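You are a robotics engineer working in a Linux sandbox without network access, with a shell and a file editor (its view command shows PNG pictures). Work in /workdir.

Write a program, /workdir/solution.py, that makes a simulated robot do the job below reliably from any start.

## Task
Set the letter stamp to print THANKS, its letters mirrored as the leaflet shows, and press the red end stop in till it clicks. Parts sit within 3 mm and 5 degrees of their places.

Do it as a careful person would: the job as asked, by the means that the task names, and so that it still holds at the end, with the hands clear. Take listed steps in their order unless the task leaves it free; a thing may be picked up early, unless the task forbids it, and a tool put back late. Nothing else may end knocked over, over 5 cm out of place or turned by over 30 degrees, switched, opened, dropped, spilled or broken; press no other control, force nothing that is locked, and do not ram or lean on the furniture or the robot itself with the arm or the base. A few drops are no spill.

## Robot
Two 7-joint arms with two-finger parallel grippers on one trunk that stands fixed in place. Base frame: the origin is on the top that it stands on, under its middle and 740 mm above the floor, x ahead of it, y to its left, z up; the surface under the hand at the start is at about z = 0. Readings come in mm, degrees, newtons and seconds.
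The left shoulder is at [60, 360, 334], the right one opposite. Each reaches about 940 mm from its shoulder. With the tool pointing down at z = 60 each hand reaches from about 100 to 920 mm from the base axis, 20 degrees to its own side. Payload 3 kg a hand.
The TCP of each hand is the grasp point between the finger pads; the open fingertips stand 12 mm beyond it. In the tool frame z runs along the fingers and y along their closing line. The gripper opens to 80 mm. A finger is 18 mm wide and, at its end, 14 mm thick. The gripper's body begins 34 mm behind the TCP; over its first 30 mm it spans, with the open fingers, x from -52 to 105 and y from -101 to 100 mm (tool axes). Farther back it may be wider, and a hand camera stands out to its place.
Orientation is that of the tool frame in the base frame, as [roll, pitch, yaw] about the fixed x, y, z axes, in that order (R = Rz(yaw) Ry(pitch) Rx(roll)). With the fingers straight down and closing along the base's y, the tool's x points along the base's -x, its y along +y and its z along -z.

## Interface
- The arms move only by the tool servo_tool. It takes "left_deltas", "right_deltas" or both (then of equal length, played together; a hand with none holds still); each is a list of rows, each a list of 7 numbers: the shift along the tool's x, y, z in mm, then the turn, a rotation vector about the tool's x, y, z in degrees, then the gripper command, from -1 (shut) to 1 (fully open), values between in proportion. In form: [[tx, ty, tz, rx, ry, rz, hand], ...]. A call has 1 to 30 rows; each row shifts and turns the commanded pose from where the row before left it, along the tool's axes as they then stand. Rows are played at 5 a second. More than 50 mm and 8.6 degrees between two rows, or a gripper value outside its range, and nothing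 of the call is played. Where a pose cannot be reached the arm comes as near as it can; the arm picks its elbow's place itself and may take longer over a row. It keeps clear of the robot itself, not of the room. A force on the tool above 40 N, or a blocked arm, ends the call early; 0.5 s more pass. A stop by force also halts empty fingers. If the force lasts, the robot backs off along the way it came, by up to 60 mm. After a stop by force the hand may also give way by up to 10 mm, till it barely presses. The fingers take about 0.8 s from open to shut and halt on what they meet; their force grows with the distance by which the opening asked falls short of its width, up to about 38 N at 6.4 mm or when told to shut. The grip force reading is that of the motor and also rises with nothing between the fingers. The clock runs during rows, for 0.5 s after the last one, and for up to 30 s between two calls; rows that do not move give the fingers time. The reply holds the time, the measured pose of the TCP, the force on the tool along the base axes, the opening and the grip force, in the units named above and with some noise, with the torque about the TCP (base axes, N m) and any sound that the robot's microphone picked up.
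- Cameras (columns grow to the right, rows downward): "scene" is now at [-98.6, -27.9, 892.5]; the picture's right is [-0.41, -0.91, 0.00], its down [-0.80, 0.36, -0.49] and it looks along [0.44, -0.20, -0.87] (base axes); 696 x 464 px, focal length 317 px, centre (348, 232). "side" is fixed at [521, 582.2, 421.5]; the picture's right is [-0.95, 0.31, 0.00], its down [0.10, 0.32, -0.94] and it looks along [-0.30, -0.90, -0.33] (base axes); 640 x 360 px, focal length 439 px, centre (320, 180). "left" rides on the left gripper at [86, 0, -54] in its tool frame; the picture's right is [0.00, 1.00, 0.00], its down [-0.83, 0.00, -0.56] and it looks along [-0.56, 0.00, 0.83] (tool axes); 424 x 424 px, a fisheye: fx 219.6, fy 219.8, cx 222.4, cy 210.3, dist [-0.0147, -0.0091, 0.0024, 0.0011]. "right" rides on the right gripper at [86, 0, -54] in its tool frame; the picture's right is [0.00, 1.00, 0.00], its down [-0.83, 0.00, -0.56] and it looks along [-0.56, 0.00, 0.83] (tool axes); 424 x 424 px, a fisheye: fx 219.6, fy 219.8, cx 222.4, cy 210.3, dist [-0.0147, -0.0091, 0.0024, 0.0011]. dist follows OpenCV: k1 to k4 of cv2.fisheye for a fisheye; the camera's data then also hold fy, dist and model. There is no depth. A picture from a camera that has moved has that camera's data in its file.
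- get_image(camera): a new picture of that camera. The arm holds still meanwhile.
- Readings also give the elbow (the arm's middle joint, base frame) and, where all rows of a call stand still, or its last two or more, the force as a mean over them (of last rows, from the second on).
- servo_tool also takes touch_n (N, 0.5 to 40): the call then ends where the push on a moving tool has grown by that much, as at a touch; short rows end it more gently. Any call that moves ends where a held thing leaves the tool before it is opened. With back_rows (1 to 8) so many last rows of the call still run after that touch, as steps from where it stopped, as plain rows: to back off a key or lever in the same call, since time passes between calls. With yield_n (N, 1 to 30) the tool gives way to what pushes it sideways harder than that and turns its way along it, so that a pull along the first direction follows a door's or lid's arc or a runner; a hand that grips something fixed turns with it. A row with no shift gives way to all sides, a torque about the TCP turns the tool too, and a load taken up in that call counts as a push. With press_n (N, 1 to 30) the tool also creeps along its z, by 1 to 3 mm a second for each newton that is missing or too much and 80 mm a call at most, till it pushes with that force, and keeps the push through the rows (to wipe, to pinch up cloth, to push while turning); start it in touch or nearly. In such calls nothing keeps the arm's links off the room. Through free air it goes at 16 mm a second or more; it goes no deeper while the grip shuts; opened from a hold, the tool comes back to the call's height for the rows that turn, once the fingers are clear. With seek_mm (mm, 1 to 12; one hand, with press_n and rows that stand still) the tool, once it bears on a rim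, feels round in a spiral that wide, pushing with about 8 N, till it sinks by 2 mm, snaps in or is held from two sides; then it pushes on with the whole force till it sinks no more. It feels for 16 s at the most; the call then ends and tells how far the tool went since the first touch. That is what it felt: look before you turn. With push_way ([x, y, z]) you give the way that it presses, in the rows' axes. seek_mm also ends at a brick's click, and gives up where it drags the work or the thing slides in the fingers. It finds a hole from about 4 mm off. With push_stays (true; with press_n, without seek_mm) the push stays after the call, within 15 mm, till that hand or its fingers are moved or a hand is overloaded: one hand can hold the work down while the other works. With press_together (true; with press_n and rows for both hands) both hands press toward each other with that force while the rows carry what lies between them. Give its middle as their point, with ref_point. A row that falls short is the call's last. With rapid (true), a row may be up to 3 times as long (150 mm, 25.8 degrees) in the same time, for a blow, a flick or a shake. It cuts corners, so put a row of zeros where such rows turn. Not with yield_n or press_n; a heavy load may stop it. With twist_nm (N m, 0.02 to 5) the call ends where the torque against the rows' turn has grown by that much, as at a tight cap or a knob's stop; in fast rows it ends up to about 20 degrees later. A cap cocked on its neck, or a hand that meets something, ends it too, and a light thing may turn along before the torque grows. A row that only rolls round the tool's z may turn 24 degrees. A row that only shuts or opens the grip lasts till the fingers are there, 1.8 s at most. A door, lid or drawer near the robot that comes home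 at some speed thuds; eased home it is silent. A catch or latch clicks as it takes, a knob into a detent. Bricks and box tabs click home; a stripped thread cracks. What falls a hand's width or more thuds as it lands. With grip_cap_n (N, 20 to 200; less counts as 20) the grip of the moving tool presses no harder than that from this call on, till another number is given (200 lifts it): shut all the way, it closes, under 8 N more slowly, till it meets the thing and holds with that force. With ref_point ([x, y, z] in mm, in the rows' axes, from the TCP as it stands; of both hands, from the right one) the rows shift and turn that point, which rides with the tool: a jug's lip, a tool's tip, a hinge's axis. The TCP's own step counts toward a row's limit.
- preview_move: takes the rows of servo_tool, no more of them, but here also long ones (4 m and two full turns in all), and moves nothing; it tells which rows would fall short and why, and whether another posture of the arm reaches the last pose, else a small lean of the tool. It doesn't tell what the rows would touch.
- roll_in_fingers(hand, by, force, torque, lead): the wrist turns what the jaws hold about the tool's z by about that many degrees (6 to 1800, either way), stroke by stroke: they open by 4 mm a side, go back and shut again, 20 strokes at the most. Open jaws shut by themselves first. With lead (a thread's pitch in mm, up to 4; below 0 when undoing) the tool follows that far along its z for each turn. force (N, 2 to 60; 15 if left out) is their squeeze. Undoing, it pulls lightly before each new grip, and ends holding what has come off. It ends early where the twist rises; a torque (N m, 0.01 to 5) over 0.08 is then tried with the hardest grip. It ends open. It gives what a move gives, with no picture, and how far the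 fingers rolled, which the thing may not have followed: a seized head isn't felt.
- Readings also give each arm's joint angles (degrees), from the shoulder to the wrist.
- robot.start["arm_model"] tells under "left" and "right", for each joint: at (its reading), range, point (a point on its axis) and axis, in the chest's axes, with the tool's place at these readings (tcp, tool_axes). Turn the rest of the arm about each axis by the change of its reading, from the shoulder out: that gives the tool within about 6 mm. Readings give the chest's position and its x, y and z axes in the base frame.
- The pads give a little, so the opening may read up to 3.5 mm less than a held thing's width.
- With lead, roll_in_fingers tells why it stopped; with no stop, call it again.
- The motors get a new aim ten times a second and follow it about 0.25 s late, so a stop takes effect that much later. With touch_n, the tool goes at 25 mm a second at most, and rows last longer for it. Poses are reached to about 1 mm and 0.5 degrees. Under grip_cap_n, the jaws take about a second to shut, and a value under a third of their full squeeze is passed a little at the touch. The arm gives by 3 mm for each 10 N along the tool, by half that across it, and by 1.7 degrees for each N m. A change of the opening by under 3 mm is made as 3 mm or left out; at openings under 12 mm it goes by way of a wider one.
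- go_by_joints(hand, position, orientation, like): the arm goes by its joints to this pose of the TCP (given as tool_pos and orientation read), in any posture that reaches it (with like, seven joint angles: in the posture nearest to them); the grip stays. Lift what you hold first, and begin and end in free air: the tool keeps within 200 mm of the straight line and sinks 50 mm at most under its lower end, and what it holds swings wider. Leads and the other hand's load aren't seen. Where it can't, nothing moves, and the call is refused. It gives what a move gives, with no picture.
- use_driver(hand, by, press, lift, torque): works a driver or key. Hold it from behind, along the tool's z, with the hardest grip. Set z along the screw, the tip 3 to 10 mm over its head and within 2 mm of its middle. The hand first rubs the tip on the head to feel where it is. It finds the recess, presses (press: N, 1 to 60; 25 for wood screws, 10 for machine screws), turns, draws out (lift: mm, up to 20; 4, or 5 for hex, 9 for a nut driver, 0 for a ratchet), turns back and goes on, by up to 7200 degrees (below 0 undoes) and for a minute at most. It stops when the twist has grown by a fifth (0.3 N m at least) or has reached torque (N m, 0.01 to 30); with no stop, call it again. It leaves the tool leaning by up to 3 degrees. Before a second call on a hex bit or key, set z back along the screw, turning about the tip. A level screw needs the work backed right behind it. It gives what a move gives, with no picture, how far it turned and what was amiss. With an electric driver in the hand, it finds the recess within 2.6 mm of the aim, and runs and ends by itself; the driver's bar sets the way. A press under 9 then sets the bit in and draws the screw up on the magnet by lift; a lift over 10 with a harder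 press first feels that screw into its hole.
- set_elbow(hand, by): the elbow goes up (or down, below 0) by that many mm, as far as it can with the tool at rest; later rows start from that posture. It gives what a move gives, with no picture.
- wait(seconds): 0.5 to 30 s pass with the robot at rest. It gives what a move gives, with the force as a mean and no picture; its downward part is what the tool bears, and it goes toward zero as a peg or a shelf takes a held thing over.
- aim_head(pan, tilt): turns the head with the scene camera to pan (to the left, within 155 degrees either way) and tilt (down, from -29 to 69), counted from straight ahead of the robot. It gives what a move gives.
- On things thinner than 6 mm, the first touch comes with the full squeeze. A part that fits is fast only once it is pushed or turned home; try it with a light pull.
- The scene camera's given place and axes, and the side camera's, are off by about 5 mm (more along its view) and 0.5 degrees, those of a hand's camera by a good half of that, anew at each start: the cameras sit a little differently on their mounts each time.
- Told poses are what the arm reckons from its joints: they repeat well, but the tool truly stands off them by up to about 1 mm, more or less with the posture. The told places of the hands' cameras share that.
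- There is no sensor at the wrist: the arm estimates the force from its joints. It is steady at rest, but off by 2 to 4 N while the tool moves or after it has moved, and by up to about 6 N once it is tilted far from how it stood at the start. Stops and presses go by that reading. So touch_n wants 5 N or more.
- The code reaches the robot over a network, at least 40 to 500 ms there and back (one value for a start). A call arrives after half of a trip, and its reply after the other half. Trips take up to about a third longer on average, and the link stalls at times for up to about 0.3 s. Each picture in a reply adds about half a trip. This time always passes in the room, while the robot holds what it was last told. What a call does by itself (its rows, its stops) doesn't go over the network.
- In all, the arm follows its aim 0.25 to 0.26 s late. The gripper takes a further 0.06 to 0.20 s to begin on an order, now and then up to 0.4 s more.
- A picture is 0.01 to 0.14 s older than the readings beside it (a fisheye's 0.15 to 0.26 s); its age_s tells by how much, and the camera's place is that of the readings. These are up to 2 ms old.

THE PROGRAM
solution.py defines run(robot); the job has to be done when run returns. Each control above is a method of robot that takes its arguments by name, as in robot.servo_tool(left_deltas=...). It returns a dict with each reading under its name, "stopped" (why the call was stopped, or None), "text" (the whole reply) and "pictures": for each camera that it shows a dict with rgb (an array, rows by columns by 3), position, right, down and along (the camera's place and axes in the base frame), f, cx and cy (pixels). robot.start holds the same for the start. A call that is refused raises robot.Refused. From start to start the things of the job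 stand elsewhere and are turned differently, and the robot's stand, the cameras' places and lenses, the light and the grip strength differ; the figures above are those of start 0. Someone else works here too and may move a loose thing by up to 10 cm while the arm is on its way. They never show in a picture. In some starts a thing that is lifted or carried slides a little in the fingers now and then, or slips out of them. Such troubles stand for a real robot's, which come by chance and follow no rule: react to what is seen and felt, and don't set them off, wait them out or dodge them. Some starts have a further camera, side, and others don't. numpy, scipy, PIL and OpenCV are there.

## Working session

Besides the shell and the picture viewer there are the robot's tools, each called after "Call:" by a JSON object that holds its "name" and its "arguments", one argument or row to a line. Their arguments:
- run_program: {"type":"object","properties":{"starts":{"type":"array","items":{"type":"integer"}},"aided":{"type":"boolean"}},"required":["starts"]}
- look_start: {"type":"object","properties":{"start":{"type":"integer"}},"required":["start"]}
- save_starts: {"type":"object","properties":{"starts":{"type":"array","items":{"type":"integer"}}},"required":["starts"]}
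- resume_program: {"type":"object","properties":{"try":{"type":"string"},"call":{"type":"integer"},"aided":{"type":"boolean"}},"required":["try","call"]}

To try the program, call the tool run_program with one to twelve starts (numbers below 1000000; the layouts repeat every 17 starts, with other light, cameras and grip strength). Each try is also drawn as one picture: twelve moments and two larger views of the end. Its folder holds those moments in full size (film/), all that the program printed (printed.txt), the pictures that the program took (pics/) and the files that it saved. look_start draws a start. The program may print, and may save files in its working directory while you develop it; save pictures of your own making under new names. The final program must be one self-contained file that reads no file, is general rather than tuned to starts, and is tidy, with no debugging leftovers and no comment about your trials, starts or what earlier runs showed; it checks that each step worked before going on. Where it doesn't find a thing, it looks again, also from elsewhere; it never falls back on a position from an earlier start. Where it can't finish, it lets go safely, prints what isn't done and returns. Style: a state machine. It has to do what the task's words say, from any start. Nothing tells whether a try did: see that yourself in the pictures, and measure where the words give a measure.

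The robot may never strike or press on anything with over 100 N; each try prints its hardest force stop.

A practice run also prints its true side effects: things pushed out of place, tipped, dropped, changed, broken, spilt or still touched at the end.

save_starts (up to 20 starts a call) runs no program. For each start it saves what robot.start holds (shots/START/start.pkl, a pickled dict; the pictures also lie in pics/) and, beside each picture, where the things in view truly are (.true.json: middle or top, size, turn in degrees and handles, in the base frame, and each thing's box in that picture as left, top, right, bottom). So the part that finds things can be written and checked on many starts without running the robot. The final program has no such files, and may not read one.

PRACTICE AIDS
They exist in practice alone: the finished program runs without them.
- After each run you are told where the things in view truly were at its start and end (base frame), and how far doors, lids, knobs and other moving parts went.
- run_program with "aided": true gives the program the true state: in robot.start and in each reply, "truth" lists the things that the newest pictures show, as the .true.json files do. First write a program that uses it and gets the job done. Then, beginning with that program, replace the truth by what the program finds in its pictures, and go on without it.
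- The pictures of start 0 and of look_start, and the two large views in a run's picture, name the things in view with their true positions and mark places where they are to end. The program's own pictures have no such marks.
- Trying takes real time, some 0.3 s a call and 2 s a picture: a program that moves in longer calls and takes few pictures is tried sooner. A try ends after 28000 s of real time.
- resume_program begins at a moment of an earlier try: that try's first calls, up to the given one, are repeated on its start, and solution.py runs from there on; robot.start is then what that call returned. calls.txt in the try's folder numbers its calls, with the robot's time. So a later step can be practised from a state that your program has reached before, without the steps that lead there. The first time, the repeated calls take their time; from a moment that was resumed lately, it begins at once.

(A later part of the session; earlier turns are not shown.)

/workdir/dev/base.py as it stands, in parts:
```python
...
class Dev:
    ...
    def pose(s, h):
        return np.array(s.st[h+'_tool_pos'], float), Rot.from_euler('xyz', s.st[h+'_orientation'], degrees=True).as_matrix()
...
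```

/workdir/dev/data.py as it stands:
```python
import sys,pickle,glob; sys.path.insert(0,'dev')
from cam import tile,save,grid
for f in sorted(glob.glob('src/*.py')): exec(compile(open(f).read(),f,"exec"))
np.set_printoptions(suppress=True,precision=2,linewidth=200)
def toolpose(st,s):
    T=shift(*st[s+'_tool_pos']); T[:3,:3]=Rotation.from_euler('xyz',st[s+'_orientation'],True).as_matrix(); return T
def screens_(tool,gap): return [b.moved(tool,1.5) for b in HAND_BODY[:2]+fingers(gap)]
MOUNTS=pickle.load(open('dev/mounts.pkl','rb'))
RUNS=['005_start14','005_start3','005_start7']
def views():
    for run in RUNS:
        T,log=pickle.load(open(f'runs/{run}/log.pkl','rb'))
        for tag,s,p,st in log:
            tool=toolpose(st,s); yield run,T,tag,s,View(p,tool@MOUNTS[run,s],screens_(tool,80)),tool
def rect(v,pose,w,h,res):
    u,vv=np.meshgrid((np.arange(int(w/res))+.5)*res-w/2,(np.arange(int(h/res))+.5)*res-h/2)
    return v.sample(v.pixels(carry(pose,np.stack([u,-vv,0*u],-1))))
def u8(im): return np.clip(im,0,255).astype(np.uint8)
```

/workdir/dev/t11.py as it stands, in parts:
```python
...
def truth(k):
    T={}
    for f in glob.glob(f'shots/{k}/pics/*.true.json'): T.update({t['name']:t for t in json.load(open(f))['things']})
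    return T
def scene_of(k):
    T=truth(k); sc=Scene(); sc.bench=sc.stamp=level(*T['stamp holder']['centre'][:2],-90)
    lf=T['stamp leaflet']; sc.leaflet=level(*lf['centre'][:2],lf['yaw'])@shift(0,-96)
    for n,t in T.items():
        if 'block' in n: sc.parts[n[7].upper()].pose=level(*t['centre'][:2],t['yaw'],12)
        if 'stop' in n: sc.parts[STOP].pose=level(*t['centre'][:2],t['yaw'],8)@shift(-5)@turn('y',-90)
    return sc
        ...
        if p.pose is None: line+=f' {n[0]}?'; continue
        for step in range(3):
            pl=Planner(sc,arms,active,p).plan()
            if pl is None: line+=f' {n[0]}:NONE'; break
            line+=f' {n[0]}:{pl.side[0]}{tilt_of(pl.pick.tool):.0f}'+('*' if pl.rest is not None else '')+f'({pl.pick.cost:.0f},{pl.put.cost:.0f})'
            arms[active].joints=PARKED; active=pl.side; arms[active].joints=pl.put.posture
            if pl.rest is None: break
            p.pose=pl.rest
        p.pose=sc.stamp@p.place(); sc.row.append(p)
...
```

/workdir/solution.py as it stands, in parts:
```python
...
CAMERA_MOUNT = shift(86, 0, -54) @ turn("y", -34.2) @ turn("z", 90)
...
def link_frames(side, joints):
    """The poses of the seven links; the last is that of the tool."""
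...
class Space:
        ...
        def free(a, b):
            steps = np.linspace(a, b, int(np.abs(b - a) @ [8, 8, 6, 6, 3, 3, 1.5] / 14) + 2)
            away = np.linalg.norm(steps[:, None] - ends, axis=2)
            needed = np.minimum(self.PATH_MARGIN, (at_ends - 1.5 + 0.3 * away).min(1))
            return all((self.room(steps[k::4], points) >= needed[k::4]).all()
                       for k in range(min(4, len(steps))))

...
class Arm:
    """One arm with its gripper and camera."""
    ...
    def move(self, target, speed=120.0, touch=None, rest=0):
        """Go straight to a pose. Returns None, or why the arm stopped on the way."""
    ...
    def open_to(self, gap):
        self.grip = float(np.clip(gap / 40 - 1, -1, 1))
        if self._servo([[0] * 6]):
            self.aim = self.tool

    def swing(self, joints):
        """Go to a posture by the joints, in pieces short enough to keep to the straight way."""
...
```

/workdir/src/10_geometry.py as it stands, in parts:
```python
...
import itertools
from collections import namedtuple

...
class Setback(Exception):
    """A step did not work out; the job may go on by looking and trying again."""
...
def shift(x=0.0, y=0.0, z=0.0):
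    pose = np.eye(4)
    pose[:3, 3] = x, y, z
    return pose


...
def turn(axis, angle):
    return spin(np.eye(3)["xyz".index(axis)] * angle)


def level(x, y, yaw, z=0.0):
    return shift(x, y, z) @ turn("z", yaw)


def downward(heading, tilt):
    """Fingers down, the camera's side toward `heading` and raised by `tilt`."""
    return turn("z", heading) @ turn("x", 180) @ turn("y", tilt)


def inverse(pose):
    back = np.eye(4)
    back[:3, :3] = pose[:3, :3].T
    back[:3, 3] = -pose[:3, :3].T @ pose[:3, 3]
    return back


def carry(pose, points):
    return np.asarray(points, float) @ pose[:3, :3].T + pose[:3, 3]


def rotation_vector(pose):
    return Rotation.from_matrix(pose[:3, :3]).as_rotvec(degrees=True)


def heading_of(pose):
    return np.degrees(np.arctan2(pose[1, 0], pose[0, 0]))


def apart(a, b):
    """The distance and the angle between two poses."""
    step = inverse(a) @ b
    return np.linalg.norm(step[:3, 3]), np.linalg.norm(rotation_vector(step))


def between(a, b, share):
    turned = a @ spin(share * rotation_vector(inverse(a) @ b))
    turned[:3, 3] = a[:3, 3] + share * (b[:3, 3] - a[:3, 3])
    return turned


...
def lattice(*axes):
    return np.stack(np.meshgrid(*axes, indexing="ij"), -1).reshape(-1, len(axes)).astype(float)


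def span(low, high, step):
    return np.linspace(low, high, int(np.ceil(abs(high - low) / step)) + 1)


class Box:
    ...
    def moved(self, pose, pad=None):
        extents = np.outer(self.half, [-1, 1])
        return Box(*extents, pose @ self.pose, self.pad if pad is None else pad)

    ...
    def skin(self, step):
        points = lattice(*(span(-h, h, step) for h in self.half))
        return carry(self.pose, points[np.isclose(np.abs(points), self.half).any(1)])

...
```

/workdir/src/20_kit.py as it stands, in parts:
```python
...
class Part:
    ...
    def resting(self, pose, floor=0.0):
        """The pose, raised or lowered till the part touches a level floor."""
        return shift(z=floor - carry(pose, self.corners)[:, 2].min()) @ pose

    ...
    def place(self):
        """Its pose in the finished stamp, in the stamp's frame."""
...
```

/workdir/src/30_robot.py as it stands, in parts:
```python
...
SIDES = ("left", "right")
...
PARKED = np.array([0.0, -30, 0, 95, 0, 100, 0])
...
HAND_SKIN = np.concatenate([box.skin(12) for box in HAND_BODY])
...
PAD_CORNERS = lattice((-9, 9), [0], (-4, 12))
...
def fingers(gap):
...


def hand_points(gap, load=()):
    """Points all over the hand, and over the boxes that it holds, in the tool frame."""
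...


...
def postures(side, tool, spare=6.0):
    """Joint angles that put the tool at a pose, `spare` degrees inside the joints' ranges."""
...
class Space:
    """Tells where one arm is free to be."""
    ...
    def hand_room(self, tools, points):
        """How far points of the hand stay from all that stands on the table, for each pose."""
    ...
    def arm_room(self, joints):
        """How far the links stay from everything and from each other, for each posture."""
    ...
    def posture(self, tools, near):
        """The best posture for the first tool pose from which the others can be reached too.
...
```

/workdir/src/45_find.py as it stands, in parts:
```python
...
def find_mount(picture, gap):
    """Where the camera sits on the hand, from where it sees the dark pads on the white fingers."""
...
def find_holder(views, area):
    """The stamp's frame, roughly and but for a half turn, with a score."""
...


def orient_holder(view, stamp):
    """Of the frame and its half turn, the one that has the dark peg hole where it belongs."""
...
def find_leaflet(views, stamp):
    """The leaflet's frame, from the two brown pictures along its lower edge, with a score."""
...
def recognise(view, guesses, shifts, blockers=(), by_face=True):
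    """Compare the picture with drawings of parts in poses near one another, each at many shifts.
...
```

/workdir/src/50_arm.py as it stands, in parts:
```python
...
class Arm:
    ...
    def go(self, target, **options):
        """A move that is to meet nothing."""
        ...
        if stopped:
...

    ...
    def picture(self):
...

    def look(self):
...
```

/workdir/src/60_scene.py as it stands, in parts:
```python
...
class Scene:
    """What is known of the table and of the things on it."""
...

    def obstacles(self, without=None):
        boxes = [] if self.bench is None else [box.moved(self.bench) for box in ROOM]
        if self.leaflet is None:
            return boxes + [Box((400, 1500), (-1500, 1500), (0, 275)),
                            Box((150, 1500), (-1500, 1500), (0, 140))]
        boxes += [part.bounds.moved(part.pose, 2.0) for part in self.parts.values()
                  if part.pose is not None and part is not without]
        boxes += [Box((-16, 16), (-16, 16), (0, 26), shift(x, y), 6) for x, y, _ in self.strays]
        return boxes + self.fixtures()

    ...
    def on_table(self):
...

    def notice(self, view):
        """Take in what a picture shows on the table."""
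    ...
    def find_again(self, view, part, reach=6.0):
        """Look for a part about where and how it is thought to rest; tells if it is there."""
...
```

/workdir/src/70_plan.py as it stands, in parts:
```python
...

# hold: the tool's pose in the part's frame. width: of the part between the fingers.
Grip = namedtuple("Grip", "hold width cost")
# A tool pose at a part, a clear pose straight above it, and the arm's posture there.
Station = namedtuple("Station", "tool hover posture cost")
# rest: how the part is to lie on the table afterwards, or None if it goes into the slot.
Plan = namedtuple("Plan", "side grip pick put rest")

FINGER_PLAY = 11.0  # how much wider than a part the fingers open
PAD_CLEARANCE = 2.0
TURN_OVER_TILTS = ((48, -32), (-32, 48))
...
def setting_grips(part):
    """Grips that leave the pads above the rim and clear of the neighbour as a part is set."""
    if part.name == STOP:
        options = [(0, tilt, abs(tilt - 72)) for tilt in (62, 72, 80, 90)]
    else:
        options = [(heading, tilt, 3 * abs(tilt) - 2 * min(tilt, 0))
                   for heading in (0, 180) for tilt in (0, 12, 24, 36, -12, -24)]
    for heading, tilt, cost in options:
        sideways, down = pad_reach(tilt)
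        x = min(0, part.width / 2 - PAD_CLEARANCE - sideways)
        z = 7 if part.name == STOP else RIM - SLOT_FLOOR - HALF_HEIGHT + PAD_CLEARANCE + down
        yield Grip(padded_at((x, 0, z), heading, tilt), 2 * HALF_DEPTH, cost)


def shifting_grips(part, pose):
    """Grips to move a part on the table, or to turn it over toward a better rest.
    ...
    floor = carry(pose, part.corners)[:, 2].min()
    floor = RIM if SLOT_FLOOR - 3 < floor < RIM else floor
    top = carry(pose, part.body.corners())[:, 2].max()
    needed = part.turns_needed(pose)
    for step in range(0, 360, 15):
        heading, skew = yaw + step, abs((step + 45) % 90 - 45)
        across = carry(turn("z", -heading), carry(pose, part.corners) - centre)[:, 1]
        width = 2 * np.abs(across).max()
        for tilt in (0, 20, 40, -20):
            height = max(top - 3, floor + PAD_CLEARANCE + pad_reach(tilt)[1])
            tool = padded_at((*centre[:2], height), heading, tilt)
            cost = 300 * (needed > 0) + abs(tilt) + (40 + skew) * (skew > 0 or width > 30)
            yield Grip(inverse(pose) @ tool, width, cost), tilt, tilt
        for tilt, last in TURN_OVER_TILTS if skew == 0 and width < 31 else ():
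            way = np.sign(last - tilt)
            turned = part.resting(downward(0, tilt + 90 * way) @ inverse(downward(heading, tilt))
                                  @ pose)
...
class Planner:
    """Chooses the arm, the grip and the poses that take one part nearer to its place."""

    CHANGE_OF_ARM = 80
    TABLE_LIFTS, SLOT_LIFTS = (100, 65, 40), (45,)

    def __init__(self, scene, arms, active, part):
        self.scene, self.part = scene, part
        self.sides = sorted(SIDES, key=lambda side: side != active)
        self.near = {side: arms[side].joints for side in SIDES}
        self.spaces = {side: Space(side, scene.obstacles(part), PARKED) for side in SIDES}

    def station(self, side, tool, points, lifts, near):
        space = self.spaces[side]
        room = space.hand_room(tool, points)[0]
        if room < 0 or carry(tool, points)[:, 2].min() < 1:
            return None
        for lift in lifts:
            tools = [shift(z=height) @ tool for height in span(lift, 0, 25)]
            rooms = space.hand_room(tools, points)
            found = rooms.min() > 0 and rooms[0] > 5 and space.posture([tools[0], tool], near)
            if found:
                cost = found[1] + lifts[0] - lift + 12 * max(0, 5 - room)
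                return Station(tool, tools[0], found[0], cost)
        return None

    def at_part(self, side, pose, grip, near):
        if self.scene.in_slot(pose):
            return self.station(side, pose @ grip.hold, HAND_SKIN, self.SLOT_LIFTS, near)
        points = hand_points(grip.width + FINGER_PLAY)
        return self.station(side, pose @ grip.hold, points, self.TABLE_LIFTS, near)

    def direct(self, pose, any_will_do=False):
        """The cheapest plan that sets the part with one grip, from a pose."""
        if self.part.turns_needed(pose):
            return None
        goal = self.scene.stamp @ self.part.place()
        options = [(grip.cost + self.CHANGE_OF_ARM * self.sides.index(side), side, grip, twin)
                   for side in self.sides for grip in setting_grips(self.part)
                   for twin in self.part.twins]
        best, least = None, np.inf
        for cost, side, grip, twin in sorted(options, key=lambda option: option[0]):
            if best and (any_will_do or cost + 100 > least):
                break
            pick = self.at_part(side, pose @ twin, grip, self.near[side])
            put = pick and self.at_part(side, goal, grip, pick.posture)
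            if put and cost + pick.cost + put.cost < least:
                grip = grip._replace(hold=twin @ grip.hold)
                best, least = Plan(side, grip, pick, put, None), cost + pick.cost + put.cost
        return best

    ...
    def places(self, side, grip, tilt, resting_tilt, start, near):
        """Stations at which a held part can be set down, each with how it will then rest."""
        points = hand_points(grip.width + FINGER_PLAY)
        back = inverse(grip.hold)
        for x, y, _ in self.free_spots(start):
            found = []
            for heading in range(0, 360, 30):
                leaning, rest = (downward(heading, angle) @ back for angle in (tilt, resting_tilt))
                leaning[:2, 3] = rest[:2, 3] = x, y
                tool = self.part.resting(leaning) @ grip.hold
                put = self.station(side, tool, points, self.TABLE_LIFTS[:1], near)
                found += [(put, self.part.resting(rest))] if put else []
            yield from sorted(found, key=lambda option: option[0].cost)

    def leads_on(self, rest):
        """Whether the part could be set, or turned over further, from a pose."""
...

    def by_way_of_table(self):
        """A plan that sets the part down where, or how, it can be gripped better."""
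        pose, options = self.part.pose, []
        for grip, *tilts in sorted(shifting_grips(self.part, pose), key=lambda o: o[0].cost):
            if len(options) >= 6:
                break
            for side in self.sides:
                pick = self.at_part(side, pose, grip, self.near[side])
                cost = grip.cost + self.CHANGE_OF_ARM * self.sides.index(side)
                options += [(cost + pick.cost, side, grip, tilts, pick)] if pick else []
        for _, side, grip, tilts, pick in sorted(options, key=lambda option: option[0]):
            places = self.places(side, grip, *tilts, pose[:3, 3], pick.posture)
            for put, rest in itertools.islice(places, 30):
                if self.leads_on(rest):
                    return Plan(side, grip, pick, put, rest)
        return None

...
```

```bash
cd /workdir; sed -i 's/3 \* abs(tilt) - 2 \* min(tilt, 0)/5 * abs(tilt) - 3 * min(tilt, 0)/' src/70_plan.py; cat > dev/t12.py <<'E'
exec(open('dev/t11.py').read().split("if __name__")[0])
sc=scene_of(2); arms={s:types.SimpleNamespace(joints=PARKED) for s in SIDES}
for n,p in sc.parts.items(): print(n,p.pose[:2,3],heading_of(p.pose).round())
print(sc.leaflet[:2,3],heading_of(sc.leaflet))
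for n in 'THAN': sc.parts[n].pose=sc.stamp@sc.parts[n].place()
p=sc.parts['K']; P=Planner(sc,arms,'left',p)
for grip,t,_ in shifting_grips(p,p.pose):
    tool=p.pose@grip.hold; r=P.spaces['left'].hand_room(tool,hand_points(grip.width+11))[0]
    if r>-3: print(round(heading_of(tool)),t,round(r,1),[P.at_part(s,p.pose,grip,PARKED) is not None for s in SIDES],[len(postures(s,tool)) for s in SIDES],end='; ')
E
python3 dev/t12.py; python3 dev/t11.py 11 12 13 14 15 16
```

```text
T [ 250. -265.] -130.0
H [ 274. -320.] 81.0
A [ 353. -392.] 2.0
N [217. -35.] -173.0
K [ 295. -500.] -81.0
S [ 249. -143.] -22.0
E [335.  38.] -96.0
R [ 265. -377.] -86.0
end stop [277.09 -41.95] 11.0
[ 494.46 -246.33] -100.0
-81 40 0.2 [False, False] [0, 143]; -66 40 -0.1 [False, False] [0, 91]; 69 -20 -2.6 [False, False] [0, 146]; 84 -20 7.5 [False, False] [0, 169]; 99 -20 6.7 [False, False] [0, 123]; -111 40 -0.3 [False, False] [0, 117]; -96 40 0.6 [False, False] [0, 183]; 11: T:l-20*(131,92) T:l24(152,78) H:l0(119,57) A:r-20*(340,168) A:l24(199,92) N:l0(94,75) K:l0(76,114) S:l0(94,106) e:l-18(64,188) 4s
12: T:l0*(69,49) T:l-0(75,63) H:l12(133,64) A:r24(111,261) N:l0(65,44) K:l0(50,56) S:l0*(80,147) S:l24(128,128) e:l-18(118,147) 3s
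13: T:l36(91,121) H:r-20*(404,134) H:r36(76,195) A:r24(69,269) N:l0*(228,88) N:l-0(92,73) K:l24(155,77) S:l0(119,66) e:l-20*(113,56) e:l-10(159,178) 10s
14: T:l0(128,121) H:l0(138,48) A:l0(78,85) N:l0(150,65) K:l20*(58,88) K:l12(114,124) S:l-12(46,103) e:l-20*(69,56) e:l-10(176,173) 5s
15: T:l0(87,46) H:l36(98,80) A:l24(210,87) N:l0(91,68) K:l0(154,78) S:l-12(126,183) e:l20*(125,136) e:l-10(97,151) 3s
16: T:l12(231,104) H:NONE A:l0*(72,48) A:l12(125,124) N:l40*(178,237) N:l-0(98,77) K:l-20*(72,154) K:l0(106,91) S:l-12(70,69) e:r-10(108,116) 5s
```

```bash
cd /workdir; sed -i 's/for tilt in (0, 20, 40, -20):/for tilt in (0, 20, 40, 53, -18, -32):/' src/70_plan.py; cat > dev/t12.py <<'E'
exec(open('dev/t11.py').read().split("if __name__")[0])
k=int(sys.argv[1]); n=sys.argv[2]
sc=scene_of(k); arms={s:types.SimpleNamespace(joints=PARKED) for s in SIDES}
print([(m,p.pose[:2,3].round().tolist(),round(heading_of(p.pose))) for m,p in sc.parts.items() if p.pose is not None])
print(sc.leaflet[:2,3],heading_of(sc.leaflet))
for m in WORD[:WORD.index(n)]: sc.parts[m].pose=sc.stamp@sc.parts[m].place()
p=sc.parts[n]; P=Planner(sc,arms,'left',p)
for grip,t,_ in shifting_grips(p,p.pose):
    tool=p.pose@grip.hold; r=P.spaces['left'].hand_room(tool,hand_points(grip.width+11))[0]
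    if r>-3: print(round(heading_of(tool)),t,round(r,1),[int(P.at_part(s,p.pose,grip,PARKED) is not None) for s in SIDES],[round(P.spaces[s].arm_room(postures(s,tool)).max()) if len(postures(s,tool)) else None for s in SIDES],end='; ')
E
python3 dev/t12.py 2 K; echo; python3 dev/t12.py 16 H
```

```text
[('T', [250.0, -265.0], -130), ('H', [274.0, -320.0], 81), ('A', [353.0, -392.0], 2), ('N', [217.0, -35.0], -173), ('K', [295.0, -500.0], -81), ('S', [249.0, -143.0], -22), ('E', [335.0, 38.0], -96), ('R', [265.0, -377.0], -86), ('end stop', [277.0, -42.0], 11)]
[ 494.46 -246.33] -100.0
-81 40 0.2 [0, 0] [None, 28]; -81 53 9.3 [0, 0] [None, 23]; -66 40 -0.1 [0, 0] [None, 9]; -66 53 8.3 [0, 0] [None, 23]; 69 -32 7.2 [0, 0] [None, 16]; 84 -18 5.4 [0, 0] [None, -22]; 84 -32 12.5 [0, 0] [None, 12]; 99 -18 4.7 [0, 0] [None, -26]; -111 40 -0.3 [0, 0] [None, 21]; -111 53 12.9 [0, 0] [None, 37]; -96 40 0.6 [0, 0] [None, 32]; -96 53 10.0 [0, 0] [None, 28]; 
[('T', [146.0, -217.0], 107), ('H', [389.0, -178.0], -129), ('A', [445.0, -121.0], 102), ('N', [111.0, -16.0], -156), ('K', [395.0, -226.0], -73), ('S', [397.0, -79.0], -165), ('E', [335.0, 38.0], -96), ('R', [265.0, -377.0], -86), ('end stop', [240.0, 77.0], -165)]
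[ 519.01 -171.32] -91.0
21 -18 -2.8 [0, 0] [61, 61]; 21 -32 -2.8 [0, 0] [55, 55]; 171 0 -2.0 [0, 0] [41, 41]; -159 20 -2.8 [0, 0] [62, 62]; -159 40 -2.9 [0, 0] [24, 24]; 
```

```bash
cd /workdir; python3 - <<'E'
s=open('src/70_plan.py').read()
s=s.replace('''# hold: the tool's pose in the part's frame. width: of the part between the fingers.
Grip = namedtuple("Grip", "hold width cost")
# A tool pose at a part, a clear pose straight above it, and the arm's posture there.
Station = namedtuple("Station", "tool hover posture cost")
# rest: how the part is to lie on the table afterwards, or None if it goes into the slot.
Plan = namedtuple("Plan", "side grip pick put rest")

FINGER_PLAY = 11.0  # how much wider than a part the fingers open
''','''# hold: the tool's pose in the part's frame. width: of the part between the fingers.
Grip = namedtuple("Grip", "hold width cost")
# A tool pose at a part, the fingers' opening, a clear pose above it and the arm's posture there.
Station = namedtuple("Station", "tool opening hover posture cost")
# rest: how the part is to lie on the table afterwards, or None if it goes into the slot.
Plan = namedtuple("Plan", "part side grip pick put rest")

''')
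a=s.index('    CHANGE_OF_ARM = 80'); b=s.index('    def direct(')
s=s[:a]+'''    CHANGE_OF_ARM = 80
    # Ways up from a part, as (toward the camera's side, up), in the order of preference.
    WAYS_UP = ((0, 100), (0, 65), (-50, 75), (50, 75), (0, 40), (-60, 45), (60, 45))
    SLOT_LIFT = 45

    def __init__(self, scene, arms, active, part, absent=None):
        self.scene, self.part = scene, part
        self.sides = sorted(SIDES, key=lambda side: side != active)
        self.near = {side: arms[side].joints for side in SIDES}
        obstacles = scene.obstacles(without=(part, absent))
        self.spaces = {side: Space(side, obstacles, PARKED) for side in SIDES}

    def station(self, side, pose, grip, near):
        """How an arm comes to a grip on the part in a pose, or None if it cannot."""
        space, tool = self.spaces[side], pose @ grip.hold
        in_slot = self.scene.in_slot(pose)
        for play in (11, 6):
            points = HAND_SKIN if in_slot else hand_points(grip.width + play)
            room = space.hand_room(tool, points)[0]
            if room > 0:
                break
        if room <= 0 or carry(tool, points)[:, 2].min() < 1 or not space.posture([tool], near):
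            return None
        load = carry(inverse(grip.hold), self.part.bounds.skin(8))
        forward = np.cross((0, 0, 1), tool[:3, 1])
        for rank, (out, up) in enumerate([(0, self.SLOT_LIFT)] if in_slot else self.WAYS_UP):
            tools = [shift(*share * (out * forward + (0, 0, up))) @ tool
                     for share in (1, 0.75, 0.5, 0.25)]
            rooms = space.hand_room(tools, np.concatenate([points, load]) if out else points)
            found = rooms.min() > 0 and rooms[0] > 5 and space.posture([*tools[::2], tool], near)
            if found:
                cost = found[1] + 25 * rank + 12 * max(0, 4 - room) + 15 * (11 - play)
                return Station(tool, grip.width + play, tools[0], found[0], cost)
        return None

'''+s[b:]
s=s.replace('self.at_part(','self.station(').replace('Plan(side,','Plan(self.part, side,')
s=s.replace('''        points = hand_points(grip.width + FINGER_PLAY)
        back''','''        back''')
s=s.replace('''                tool = self.part.resting(leaning) @ grip.hold
                put = self.station(side, tool, points, self.TABLE_LIFTS[:1], near)
''','''                put = self.station(side, self.part.resting(leaning), grip, near)
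''')
s+='''def plan_for(scene, arms, active, part):
    """A plan for a part, or else one that clears away another part of the word that hems it in."""
    plan = Planner(scene, arms, active, part).plan()
    others = [other for other in scene.on_table()
              if other is not part and other.name in (*WORD, STOP)]
    for other in sorted(others, key=lambda other: apart(other.pose, part.pose)[0])[:3]:
        if plan is None and Planner(scene, arms, active, part, absent=other).plan():
            plan = Planner(scene, arms, active, other).by_way_of_table(away_from=part.pose[:3, 3])
    return plan


'''
s=s.replace('''    def by_way_of_table(self):
        """A plan that sets the part down where, or how, it can be gripped better."""''','''    def by_way_of_table(self, away_from=None):
        """A plan that sets the part down where, or how, it can be gripped better."""''')
s=s.replace('''            for put, rest in itertools.islice(places, 30):
                if self.leads_on(rest):''','''            places = (place for place in places if away_from is None
                      or np.linalg.norm(place[1][:3, 3] - away_from) > 130)
            for put, rest in itertools.islice(places, 30):
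                if self.leads_on(rest):''')
open('src/70_plan.py','w').write(s)
s=open('src/60_scene.py').read()
s=s.replace('def obstacles(self, without=None):','def obstacles(self, without=()):').replace('''                  if part.pose is not None and part is not without]''','''                  if part.pose is not None and part not in without]''')
open('src/60_scene.py','w').write(s)
s=open('dev/t11.py').read()
s=s.replace("pl=Planner(sc,arms,active,p).plan()","pl=plan_for(sc,arms,active,p)").replace("p.pose=pl.rest","pl.part.pose=pl.rest").replace("f' {n[0]}:{pl.side[0]}","f' {pl.part.name[0]}:{pl.side[0]}").replace("range(3)","range(4)").replace("+f'({pl.pick.cost:.0f},{pl.put.cost:.0f})'","+('n' if pl.pick.opening<pl.grip.width+10 else '')+('^' if abs(pl.pick.hover[2,3]-pl.pick.tool[2,3]-100)>1 else '')")
s=s.replace("    return T\n","    if k==10: T['stamp holder']={'centre':[325,-472,41]}\n    return T\n")
open('dev/t11.py','w').write(s)
E
export OMP_NUM_THREADS=1; python3 dev/t11.py 0 1 2 3 4 5 6 7 8 > /tmp/a.txt 2>&1 & python3 dev/t11.py 9 11 12 13 14 15 16 10 >/tmp/b.txt 2>&1; wait; cat /tmp/a.txt /tmp/b.txt
```

```text
0: T:l-18* T:l-0 H:l-12 A:l0* A:l12 N:l20* N:l12^ K:l0 S:l12 e:r-18 12s
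1: T:l0 H:l0* H:l24 A:l12 N:l20* N:l-0 K:l0* K:l0 S:l36^ e:l-10 9s
2: T:l12 H:l0 A:r24 N:l0 K:r53*^ K:l12 S:l-12 e:l-28 8s
3: T:l0 H:l40*^ H:l12 A:l0 N:l0 K:l0* K:l12 S:l-18* S:l-0 e:l-0* e:r-18^ 12s
4: T:l12 H:l20* H:l0 A:l0* A:l-0 N:l0 K:l-12 S:l24 e:r-10 8s
5: T:l20* T:l12 H:l-12 A:l-12 N:l0 K:l24 S:l0 e:l0* e:l-18^ 7s
6: T:l0 H:l0 A:l24^ N:l20* N:l12 K:r24 S:r20* S:l-0 e:l-28 6s
7: T:l0 H:l-24 A:l12 N:l0 K:l12 S:l24 e:l0* e:l-18 7s
8: T:l20* T:l12 H:l0* H:l0 A:l-12^ N:l0 K:l36 S:l12 e:r-10 7s
9: T:l0 H:l0 A:l0 N:l24 K:l12 S:l-12 e:r-18 5s
11: T:l-18* T:l24 H:l0^ A:r-18* A:l24 N:l12 K:l0 S:l0 e:l-10 8s
12: T:l0* T:l-0 H:l12 A:r24 N:l0 K:l0 S:l20* S:l12 e:l-18 7s
13: T:l36 H:r40*^ H:r36 A:r36 N:l0* N:l-0 K:l24 S:l0 e:l-18* e:l-10 14s
14: T:l0 H:l0 A:l0 N:l0 K:l20* K:l12 S:l0 e:l-18* e:l-10 9s
15: T:l0 H:l36 A:l24 N:l0 K:l0 S:l-12 e:l20* e:l-10 5s
16: T:l24 K:l20* H:l20* H:l12 A:l0* A:l12 N:r36^ K:l-0 S:l-12 e:r-18 12s
10: T:r36 H:r12 A:r0 N:l24 K:r20* K:r24 S:r-32*^ S:r24^ e:l0*^ e:l-18 13s
```

```bash
cd /workdir; cat > src/80_job.py <<'E'
# ---------------------------------------------------------------- the job

class State(Enum):
    FIND_STAMP = auto()
    SURVEY = auto()
    CHOOSE = auto()
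    SEARCH = auto()
    APPROACH = auto()
    GRIP = auto()
    CARRY = auto()
    SET_DOWN = auto()
    SEAT = auto()
    CHECK_ROW = auto()
    PRESS = auto()
    INSPECT = auto()
    RECOVER = auto()
    WITHDRAW = auto()
    DONE = auto()


class Job:
    """The state machine: each state is a method that returns the next state."""

    MOST_SETBACKS = 14
    MOST_STEPS = 260
    TOUCH = 10.0
    # Places for the camera: in the base frame to find the stamp, then in the bench's frame.
    FIRST_LOOKOUTS = ((290, -100), (290, -30), (330, 120), (200, -150), (300, 300))
    SURVEY_LOOKOUTS = ((-200, -30), (0, -30), (200, -30))
    MORE_LOOKOUTS = ((0, -200), (200, -170), (-200, -190), (-200, 130), (0, 90), (200, 90),
                     (280, 0), (-320, 0), (-300, 280), (280, 260))

    def __init__(self, robot):
        readings = dict(robot.start)
        self.arms = {side: Arm(robot, readings, side) for side in SIDES}
        self.arm = self.arms["left"]
        self.scene = Scene()
        self.plan = None
        self.hold = None  # the tool's pose in the frame of the part that it holds
        self.last_seen = None  # where a part that has gone missing was last
        self.clicked = False
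        self.finished = False
        self.setbacks = 0

    def run(self):
        state = State.FIND_STAMP
        for step in itertools.count():
            if state is State.DONE:
                break
            if step > self.MOST_STEPS or self.setbacks > self.MOST_SETBACKS:
                state = State.WITHDRAW
            try:
                state = getattr(self, state.name.lower())()
            except Setback as setback:
                print(f"{state.name}: {setback}")
                self.setbacks += 1
                state = State.DONE if state is State.WITHDRAW else State.RECOVER
        missing = [part.title for part in self.wanted() if part not in self.scene.row]
        if self.finished:
            print(f"Done: the stamp is set to {WORD} and its end stop is pressed in.")
        elif missing:
            print(f"Not done: not set are {', '.join(missing)}.")
        else:
            print("Not done: the end stop is not known to be pressed home.")

    def wanted(self):
        return [self.scene.parts[name] for name in (*WORD, STOP)]

    @property
    def next_part(self):
        return self.wanted()[len(self.scene.row)]

    # -- getting about

    def other(self, arm):
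        return self.arms[SIDES[arm.side == "left"]]

    def held(self, arm):
        """The boxes of what an arm holds, in its tool's frame."""
        if arm is self.arm and self.hold is not None:
            return [self.plan.part.bounds.moved(inverse(self.hold))]
        return []

    def travel(self, arm, posture):
        space = Space(arm.side, self.scene.obstacles(), self.other(arm).joints)
        route = space.route(arm.joints, posture, hand_points(arm.gap, self.held(arm)))
        if route is None:
            raise Setback(f"the {arm.side} arm has no free way")
        for waypoint in route:
            arm.swing(waypoint)

    def work_with(self, side):
        """Make one arm the working one, and have the other wait out of its way."""
        idle = self.other(self.arms[side])
        if apart(idle.tool, link_frames(idle.side, PARKED)[6])[0] > 20:
            self.travel(idle, PARKED)
        self.arm = self.arms[side]

    def go_to_any(self, tools, below=0.0):
        """Bring a hand to the easiest of some poses; `below` it the way has to be free too."""
        arms = [self.arm] if self.scene.bench is None else [self.arm, self.other(self.arm)]
        for arm in arms:
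            idle = self.other(arm).joints if self.scene.bench is None else PARKED
            space, options = Space(arm.side, self.scene.obstacles(), idle), []
            points = hand_points(arm.gap)
            for rank, tool in enumerate(tools):
                if space.hand_room(tool, points)[0] > 12 and carry(tool, points)[:, 2].min() > 12:
                    found = space.posture([tool, shift(z=-below) @ tool], arm.joints)
                    options += [(found[1] + 12 * rank, found[0], tool)] if found else []
            if options:
                _, posture, tool = min(options, key=lambda option: option[0])
                if self.scene.bench is not None:
                    self.work_with(arm.side)
                self.travel(arm, posture)
                return tool
        return None

    def look_from(self, eye, headings=(180, 150, 210, 120, 240, 90, 270, 0), tilts=(15, 30)):
        """A view from a point, or None if no camera gets there."""
        tools = [shift(*eye) @ downward(heading, tilt) @ shift(*-CAMERA_MOUNT[:3, 3])
                 for tilt in tilts for heading in headings]
        return None if self.go_to_any(tools) is None else self.arm.look()

    def look_at_table(self, x, y, height=290):
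        view = self.look_from((x, y, height))
        if view:
            self.scene.notice(view)
        return view

    def fit_stamp(self, view):
        blockers = self.scene.blockers() + [box.moved(self.arm.tool, 1.0)
                                            for box in self.held(self.arm)]
        stamp, share = fit_holder(view, self.scene.stamp, (1, 1, 0.4, 0, 0, 0.3), (4, 2.5, 1.5),
                                  blockers)
        if share > 0.6:
            self.scene.stamp = level(*stamp[:2, 3], heading_of(stamp))

    # -- the states

    def find_stamp(self):
        scene = self.scene
        scene.bench = scene.leaflet = None
        for arm in self.arms.values():
            arm.mount, share = find_mount(arm.picture(), arm.gap)
            if share < 0.6:
                raise Setback(f"the {arm.side} camera does not see its fingers")
        self.arm.go(shift(z=max(0, 360 - self.arm.tool[2, 3])) @ self.arm.aim)
        views = []
        for x, y in self.FIRST_LOOKOUTS:
            view = self.look_from((x, y, 430), headings=(180, 210, 150))
            if not view:
                continue
            views.append(view)
            bench, score = find_holder(views, ((120, 620), (-700, 600)))
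            if score < 0.6:
                continue
            scene.bench = bench if bench[0, 1] > 0 else bench @ turn("z", 180)
            view = self.look_from((*bench[:2, 3], 400))
            if view:
                views.append(view)
                bench, share = fit_holder(view, scene.bench, (5, 5, 0, 0, 0, 3), (5, 3, 2, 1.5))
                leaflet, score = find_leaflet(views, bench)
                if share > 0.7 and score > 0.5:
                    scene.bench, scene.stamp, scene.leaflet = bench, orient_holder(view, bench), leaflet
                    return State.SURVEY
            scene.bench = None
        raise Setback("the holder and the leaflet were not found")

    def survey(self):
        for x, y in self.SURVEY_LOOKOUTS:
            self.look_at_table(*carry(self.scene.bench, (x, y, 0))[:2])
        return State.CHOOSE

    def choose(self):
        if len(self.scene.row) == len(self.wanted()):
            return State.PRESS
        if self.next_part.pose is None:
            return State.SEARCH
        self.plan = plan_for(self.scene, self.arms, self.arm.side, self.next_part)
        if self.plan is None:
            self.last_seen, self.next_part.pose = self.next_part.pose[:3, 3], None
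            raise Setback(f"no grip reaches the {self.next_part.title}")
        return State.APPROACH

    def search(self):
        part = self.next_part
        points = [carry(self.scene.bench, (x, y, 0))
                  for x, y in self.SURVEY_LOOKOUTS + self.MORE_LOOKOUTS]
        if self.last_seen is not None:
            points = sorted([self.last_seen, *points],
                            key=lambda point: np.linalg.norm(point - self.last_seen))
        for x, y, _ in points:
            self.look_at_table(x, y, 250)
            if part.pose is not None:
                return State.CHOOSE
        raise Setback(f"the {part.title} was not found")

    def approach(self):
        """Hover over the part, and see that it still lies there and the way down is free."""
        part, pick = self.plan.part, self.plan.pick
        self.work_with(self.plan.side)
        self.arm.open_to(pick.opening)
        self.travel(self.arm, pick.posture)
        expected, view = part.pose, self.arm.look()
        self.last_seen = expected[:3, 3]
        self.scene.notice(view)
        if part.pose is None or not self.scene.find_again(view, part):
            part.pose = None
            return State.CHOOSE
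        part.pose = min((part.pose @ twin for twin in part.twins),
                        key=lambda pose: apart(pose, expected)[1])
        distance, angle = apart(part.pose, expected)
        if distance > 10 or angle > 15:
            return State.CHOOSE
        planner = Planner(self.scene, self.arms, self.arm.side, part)
        pick = planner.station(self.arm.side, part.pose, self.plan.grip, self.arm.joints)
        if pick is None:
            return State.CHOOSE
        self.plan = self.plan._replace(pick=pick)
        return State.GRIP

    def grip(self):
        arm, (part, _, grip, pick, _, _) = self.arm, self.plan
        if abs(arm.gap - pick.opening) > 2:
            arm.open_to(pick.opening)
        near = between(pick.tool, pick.hover, min(1, 45 / apart(pick.tool, pick.hover)[0]))
        arm.go(near, speed=70)
        arm.go(pick.tool, speed=25, touch=self.TOUCH)
        arm.open_to(0)
        if not 2 * part.body.half.min() - 4 < arm.gap < grip.width + 3:
            raise Setback(f"the fingers missed the {part.title}")
        self.hold, part.pose = inverse(part.pose) @ arm.tool, None
        self.hold = self.hold @ shift(y=carry(inverse(self.hold), (0, 0, 0))[1])
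        arm.go(pick.hover, speed=70)
        return State.CARRY

    def carry(self):
        self.travel(self.arm, self.plan.put.posture)
        if not self.arm.holding:
            raise Setback(f"the {self.plan.part.title} has slipped out")
        return State.SEAT if self.plan.rest is None else State.SET_DOWN

    def set_down(self):
        arm, (part, _, _, _, put, rest) = self.arm, self.plan
        arm.go(between(put.tool, put.hover, min(1, 30 / apart(put.tool, put.hover)[0])), speed=70)
        arm.move(put.tool, speed=20, touch=7)
        if not arm.holding:
            raise Setback(f"the {part.title} has slipped out")
        self.let_go(put)
        part.pose, part.seen_from = rest, np.inf
        return State.CHOOSE

    def let_go(self, station):
        self.arm.open_to(station.opening)
        self.hold = None
        self.arm.go(shift(*station.hover[:3, 3] - station.tool[:3, 3]) @ self.arm.aim, speed=60)

    def seat(self):
        """Lower the part into the slot a little short of its place, then slide it up to there."""
        arm, scene, part = self.arm, self.scene, self.plan.part
        depth = RIM - SLOT_FLOOR
        for _ in range(3):
            view = arm.look()
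            hold = find_hold(view, part, arm.tool, self.hold)
            if hold is None:
                raise Setback(f"the {part.title} is not seen between the fingers")
            self.hold = hold
            self.fit_stamp(view)
            pads = carry(hold, PAD_CORNERS)
            lowest = max(0.5, depth - HALF_HEIGHT + 1 - pads[:, 2].min())
            farthest = min(0.5, part.width / 2 - 0.5 - pads[:, 0].max()) if scene.row else 0.8
            bias = np.zeros(3)

            def tool_at(x, z):
                return shift(*bias) @ scene.stamp @ shift(x, 0, z) @ part.place() @ hold

            aside = -2.5 if part.name == STOP else min(farthest, 0) - 3 - self.slack()
            arm.go(tool_at(aside, 36), speed=40)
            if not arm.move(tool_at(aside, depth + 2.5), speed=20, touch=self.TOUCH):
                bias = tool_at(aside, depth + 2.5)[:3, 3] - arm.tool[:3, 3]
                if part.name == STOP:
                    aside, lowest = 0.0, max(lowest, 5)
                    arm.move(tool_at(0.2, depth + 2.5), speed=5, touch=self.TOUCH)
                arm.move(tool_at(aside, lowest), speed=8, touch=15)
                if carry(arm.tool @ inverse(hold), (0, 0, 0))[2] < RIM + HALF_HEIGHT - 3:
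                    break
            if not arm.holding:
                raise Setback(f"the {part.title} has slipped out")
            arm.go(tool_at(aside, Planner.SLOT_LIFT), speed=50, rest=1)
        else:
            raise Setback(f"the {part.title} does not go into the slot")
        if part.name != STOP:
            arm.move(tool_at(farthest, lowest), speed=5, touch=self.TOUCH)
        part.pose = arm.tool @ inverse(hold)
        self.let_go(self.plan.put)
        return State.CHECK_ROW

    def slack(self):
        """How far the last part of the row stands short of its place."""
        if not self.scene.row:
            return 0.0
        last = self.scene.row[-1]
        return max(0.0, -(inverse(self.scene.stamp @ last.place()) @ last.pose)[0, 3])

    def check_row(self):
        scene, part = self.scene, self.plan.part
        view = self.arm.look()
        self.fit_stamp(view)
        goal = scene.stamp @ part.place()
        shifts = lattice(span(-8, 3, 1), [0], span(0, 12, 1) if part.name == STOP else [0])
        match = recognise(view, [(part, goal)], shifts @ goal[:3, :3].T, scene.blockers())[0]
        match = refine(view, match, goal, (2, 0.5, 2, 1, 2, 1), scene.blockers())
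        if match.score < 0.7:
            self.last_seen, part.pose = goal[:3, 3], None
            raise Setback(f"the {part.title} is not seen in the slot")
        part.pose = match.pose
        scene.row.append(part)
        print(f"The {part.title} is in the slot.")
        return State.CHOOSE

    def press(self):
        scene = self.scene
        self.arm.open_to(0)
        top = scene.stamp @ scene.parts[STOP].place() @ shift(-4, 0, HALF_HEIGHT + 12)
        hover = self.go_to_any([top @ shift(z=40) @ downward(heading, 0) for heading in (0, 180)], 45)
        if hover is None:
            raise Setback("no hand reaches the end stop")
        arm = self.arm
        arm.open_to(0)
        self.fit_stamp(arm.look())
        arm.heard = ""
        arm.move(shift(z=-25) @ hover, speed=30, touch=self.TOUCH)
        for z in range(12, -12, -2):
            arm.move(shift(z=z - 40) @ hover, speed=5, rest=2)
            if "click" in arm.heard and z < -2:
                break
        self.clicked = "click" in arm.heard
        arm.go(hover, speed=40)
        return State.INSPECT

    def inspect(self):
        self.arm.look()
        self.look_from(carry(self.scene.stamp, (0, 0, 230)))
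        self.finished = self.clicked
        return State.WITHDRAW

    def recover(self):
        arm = self.arm
        if self.hold is not None:
            self.last_seen = arm.tool[:3, 3]
            if arm.holding:
                self.travel(arm, self.plan.pick.posture)
                arm.move(self.plan.pick.tool, speed=25, touch=7)
            self.hold = None
        arm.open_to(45)
        arm.move(shift(z=max(0, 130 - arm.tool[2, 3])) @ arm.aim, speed=50, touch=15)
        return State.FIND_STAMP if self.scene.leaflet is None else State.CHOOSE

    def withdraw(self):
        return State.DONE


def run(robot):
    Job(robot).run()
E
sed -i 's/^from collections import namedtuple/from collections import namedtuple\nfrom enum import Enum, auto/; /^from scipy.optimize/d' src/10_geometry.py
cat > dev/hooks.py <<'E'


# ---- development only
import pickle, time, traceback
np.set_printoptions(suppress=True, precision=1, linewidth=200)
_LOG = open('trace.txt', 'w'); _VIEWS = []; _JOB = []
def _say(*a): print(*a, file=_LOG, flush=True)
def _fmt(T): return f'{T[:3,3]}{rotation_vector(T)}'
_n0 = Arm._note
def _note(self, reply):
    r = _n0(self, reply); J = _JOB[0]
    h = ' '.join(l for l in reply['text'].splitlines() if 'heard' in l)
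    t = self.tool; rel = carry(inverse(J.scene.stamp), t[:3,3]) if J.scene.stamp is not None else t[:3,3]
    _say(f"   #{_CALLS[0]} t{reply['time']:.0f} {self.side[0]} {t[:3,3]} rel{rel} h{heading_of(t):.0f} gap{self.gap:.1f} F{self.force}", h, ('STOP ' + r[:150]) if r else '')
    return r
Arm._note = _note
_l0 = Arm.look
def _look(self):
    pics = []; p0 = self.picture
    def grab():
        pics.append(p0()); return pics[-1]
    self.picture = grab
    v = _l0(self); del self.picture; J = _JOB[0]
    _VIEWS.append(dict(call=_CALLS[0], picture=pics[0], tool=self.tool, mount=self.mount, gap=self.gap, side=self.side, hold=J.hold, part=J.plan and J.plan.part.name,
        bench=J.scene.bench, stamp=J.scene.stamp, leaflet=J.scene.leaflet, poses={n: p.pose for n, p in J.scene.parts.items()}, row=[p.name for p in J.scene.row], state=_STATE[0]))
    _say(f'   look {len(_VIEWS)-1} (call {_CALLS[0]})'); return v
Arm.look = _look
_STATE = ['']; _CALLS = [0]
def _wrap(name):
    f = getattr(Job, name)
    def g(self):
        _STATE[0] = name; _say(name.upper(), f'cpu{time.process_time():.0f}')
        try: r = f(self)
        except Setback as e: _say('  SETBACK', e); raise
        if name == 'choose' and r is State.APPROACH:
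            p = self.plan; _say('  plan', p.part.name, p.side, 'stage' if p.rest is not None else 'slot', 'tilt', round(np.degrees(np.arctan2(p.pick.tool[2,0], -p.pick.tool[2,2]))), p.part.pose[:3,3], round(heading_of(p.part.pose)), '->', p.put.tool[:3,3])
        if name in ('survey', 'search'): _say('  known', {n: (*p.pose[:3,3].round().tolist(), round(heading_of(p.pose))) for n, p in self.scene.parts.items() if p.pose is not None}, 'strays', self.scene.strays)
        if name in ('check_row', 'inspect'): _say('  row', [(p.name, _fmt(inverse(self.scene.stamp @ p.place()) @ p.pose)) for p in self.scene.row[-1 if name == 'check_row' else 0:]])
        return r
    setattr(Job, name, g)
for _s in State:
    if _s is not State.DONE: _wrap(_s.name.lower())
_h0 = find_hold
def find_hold(view, part, tool, hold):
    h = _h0(view, part, tool, hold)
    _say('  hold change', None if h is None else _fmt(hold @ inverse(h))); return h
_f0 = fit_holder
def fit_holder(view, stamp, *a):
    r = _f0(view, stamp, *a); _say('  holder', r[0][:3,3], f'{heading_of(r[0]):.2f} share {r[1]:.2f}'); return r
_r0 = refine
def refine(*a, **k):
    m = _r0(*a, **k)
    if _STATE[0] not in ('survey', 'search', 'approach'): _say(f'    refine {m.part.name} {a[1].score:.2f}->{m.score:.2f}')
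    return m
class _Counting:
    def __init__(self, robot): self._r = robot
    def __getattr__(self, k):
        v = getattr(self._r, k)
        if not callable(v) or k == 'Refused': return v
        def g(*a, **kw):
            _CALLS[0] += 1
            try: return v(*a, **kw)
            except self._r.Refused as e: _say('   REFUSED', k, str(e)[:120]); raise
        return g
def run(robot):
    job = Job(_Counting(robot)); _JOB.append(job)
    try: job.run()
    finally: pickle.dump(_VIEWS, open('views.pkl', 'wb'))
E
cat > dev/build.sh <<'E'
#!/bin/sh
# build.sh [final]
cd /workdir
cat src/*.py > solution.py
[ "$1" = final ] || cat dev/hooks.py >> solution.py
python3 -m py_compile solution.py && wc -l solution.py
E
chmod +x dev/build.sh; dev/build.sh
```

```text
1646 solution.py
```

Call:
{"name": "run_program", "arguments": {
  "starts": [9]
}}

```text
start 9: the program ran to its end; ended at 657 s after 408 calls; force stops 1, the hardest at 66 N; side effects: none; picture: runs/006_start9/film.png
truly, at the start (base frame, mm): letter t block middle [237.0, -246.0, 15.0], turned 170.0 degrees; letter h block middle [162.0, -184.0, 15.0], turned -130.0 degrees; letter a block middle [442.0, -195.0, 15.0], turned -149.0 degrees; letter n block middle [439.0, 55.0, 15.0], turned 161.0 degrees; letter k block middle [228.0, -134.0, 15.0], turned -146.0 degrees; letter s block middle [335.0, -30.0, 15.0], turned -152.0 degrees; end stop middle [332.0, 94.0, 8.0], turned 85.0 degrees; stamp leaflet middle [600.0, -218.0, 133.0], turned -92.0 degrees; letter r block middle [265.0, -377.0, 15.0], turned -86.0 degrees; stamp holder middle [325.0, -172.0, 41.0], turned -90.0 degrees; letter e block middle [335.0, 38.0, 15.0], turned -96.0 degrees; gold diamond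 middle [410.0, 213.0, 13.0], turned -96.0 degrees
truly, at the end (base frame, mm): letter t block middle [325.0, -239.0, 79.0], turned -90.0 degrees; letter h block middle [325.0, -217.0, 79.0], turned 90.0 degrees; letter a block middle [325.0, -192.0, 79.0], turned -90.0 degrees; letter n block middle [325.0, -167.0, 79.0], turned -90.0 degrees; letter k block middle [325.0, -143.0, 79.0], turned -90.0 degrees; letter s block middle [325.0, -123.0, 79.0], turned -90.0 degrees; end stop middle [325.0, -103.0, 71.0], turned -91.0 degrees; stamp holder middle [325.0, -172.0, 41.0], turned -90.0 degrees; stamp leaflet middle [607.0, -220.0, 133.0], turned -93.0 degrees; letter e block middle [335.0, 38.0, 15.0], turned -96.0 degrees; letter r block middle [265.0, -377.0, 15.0], turned -86.0 degrees; gold diamond middle [410.0, 213.0, 13.0], turned -96.0 degrees; beige diamond middle [335.0, 213.0, 8.0], turned -83.0 degrees; black diamond middle [260.0, 213.0, 17.0], turned -88.0 degrees
The letter T is in the slot.
The letter H is in the slot.
The letter A is in the slot.
The letter N is in the slot.
The letter K is in the slot.
The letter S is in the slot.
GRIP: the fingers missed the end stop
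GRIP: the right arm was stopped: stopped in row 7 (right hand): the held thing left the tool; the commanded pose is now the measured one
SEAT: the left arm was stopped: stopped in row 16 (left hand): the arm was blocked; the commanded pose is now the measured one
RECOVER: the left arm was stopped: stopped (left hand): the force on the tool passed its limit at 66 N (the readings are from after the stop); the commanded pose is now the measured one
The end stop is in the slot.
Not done: the end stop is not known to be pressed home.
```

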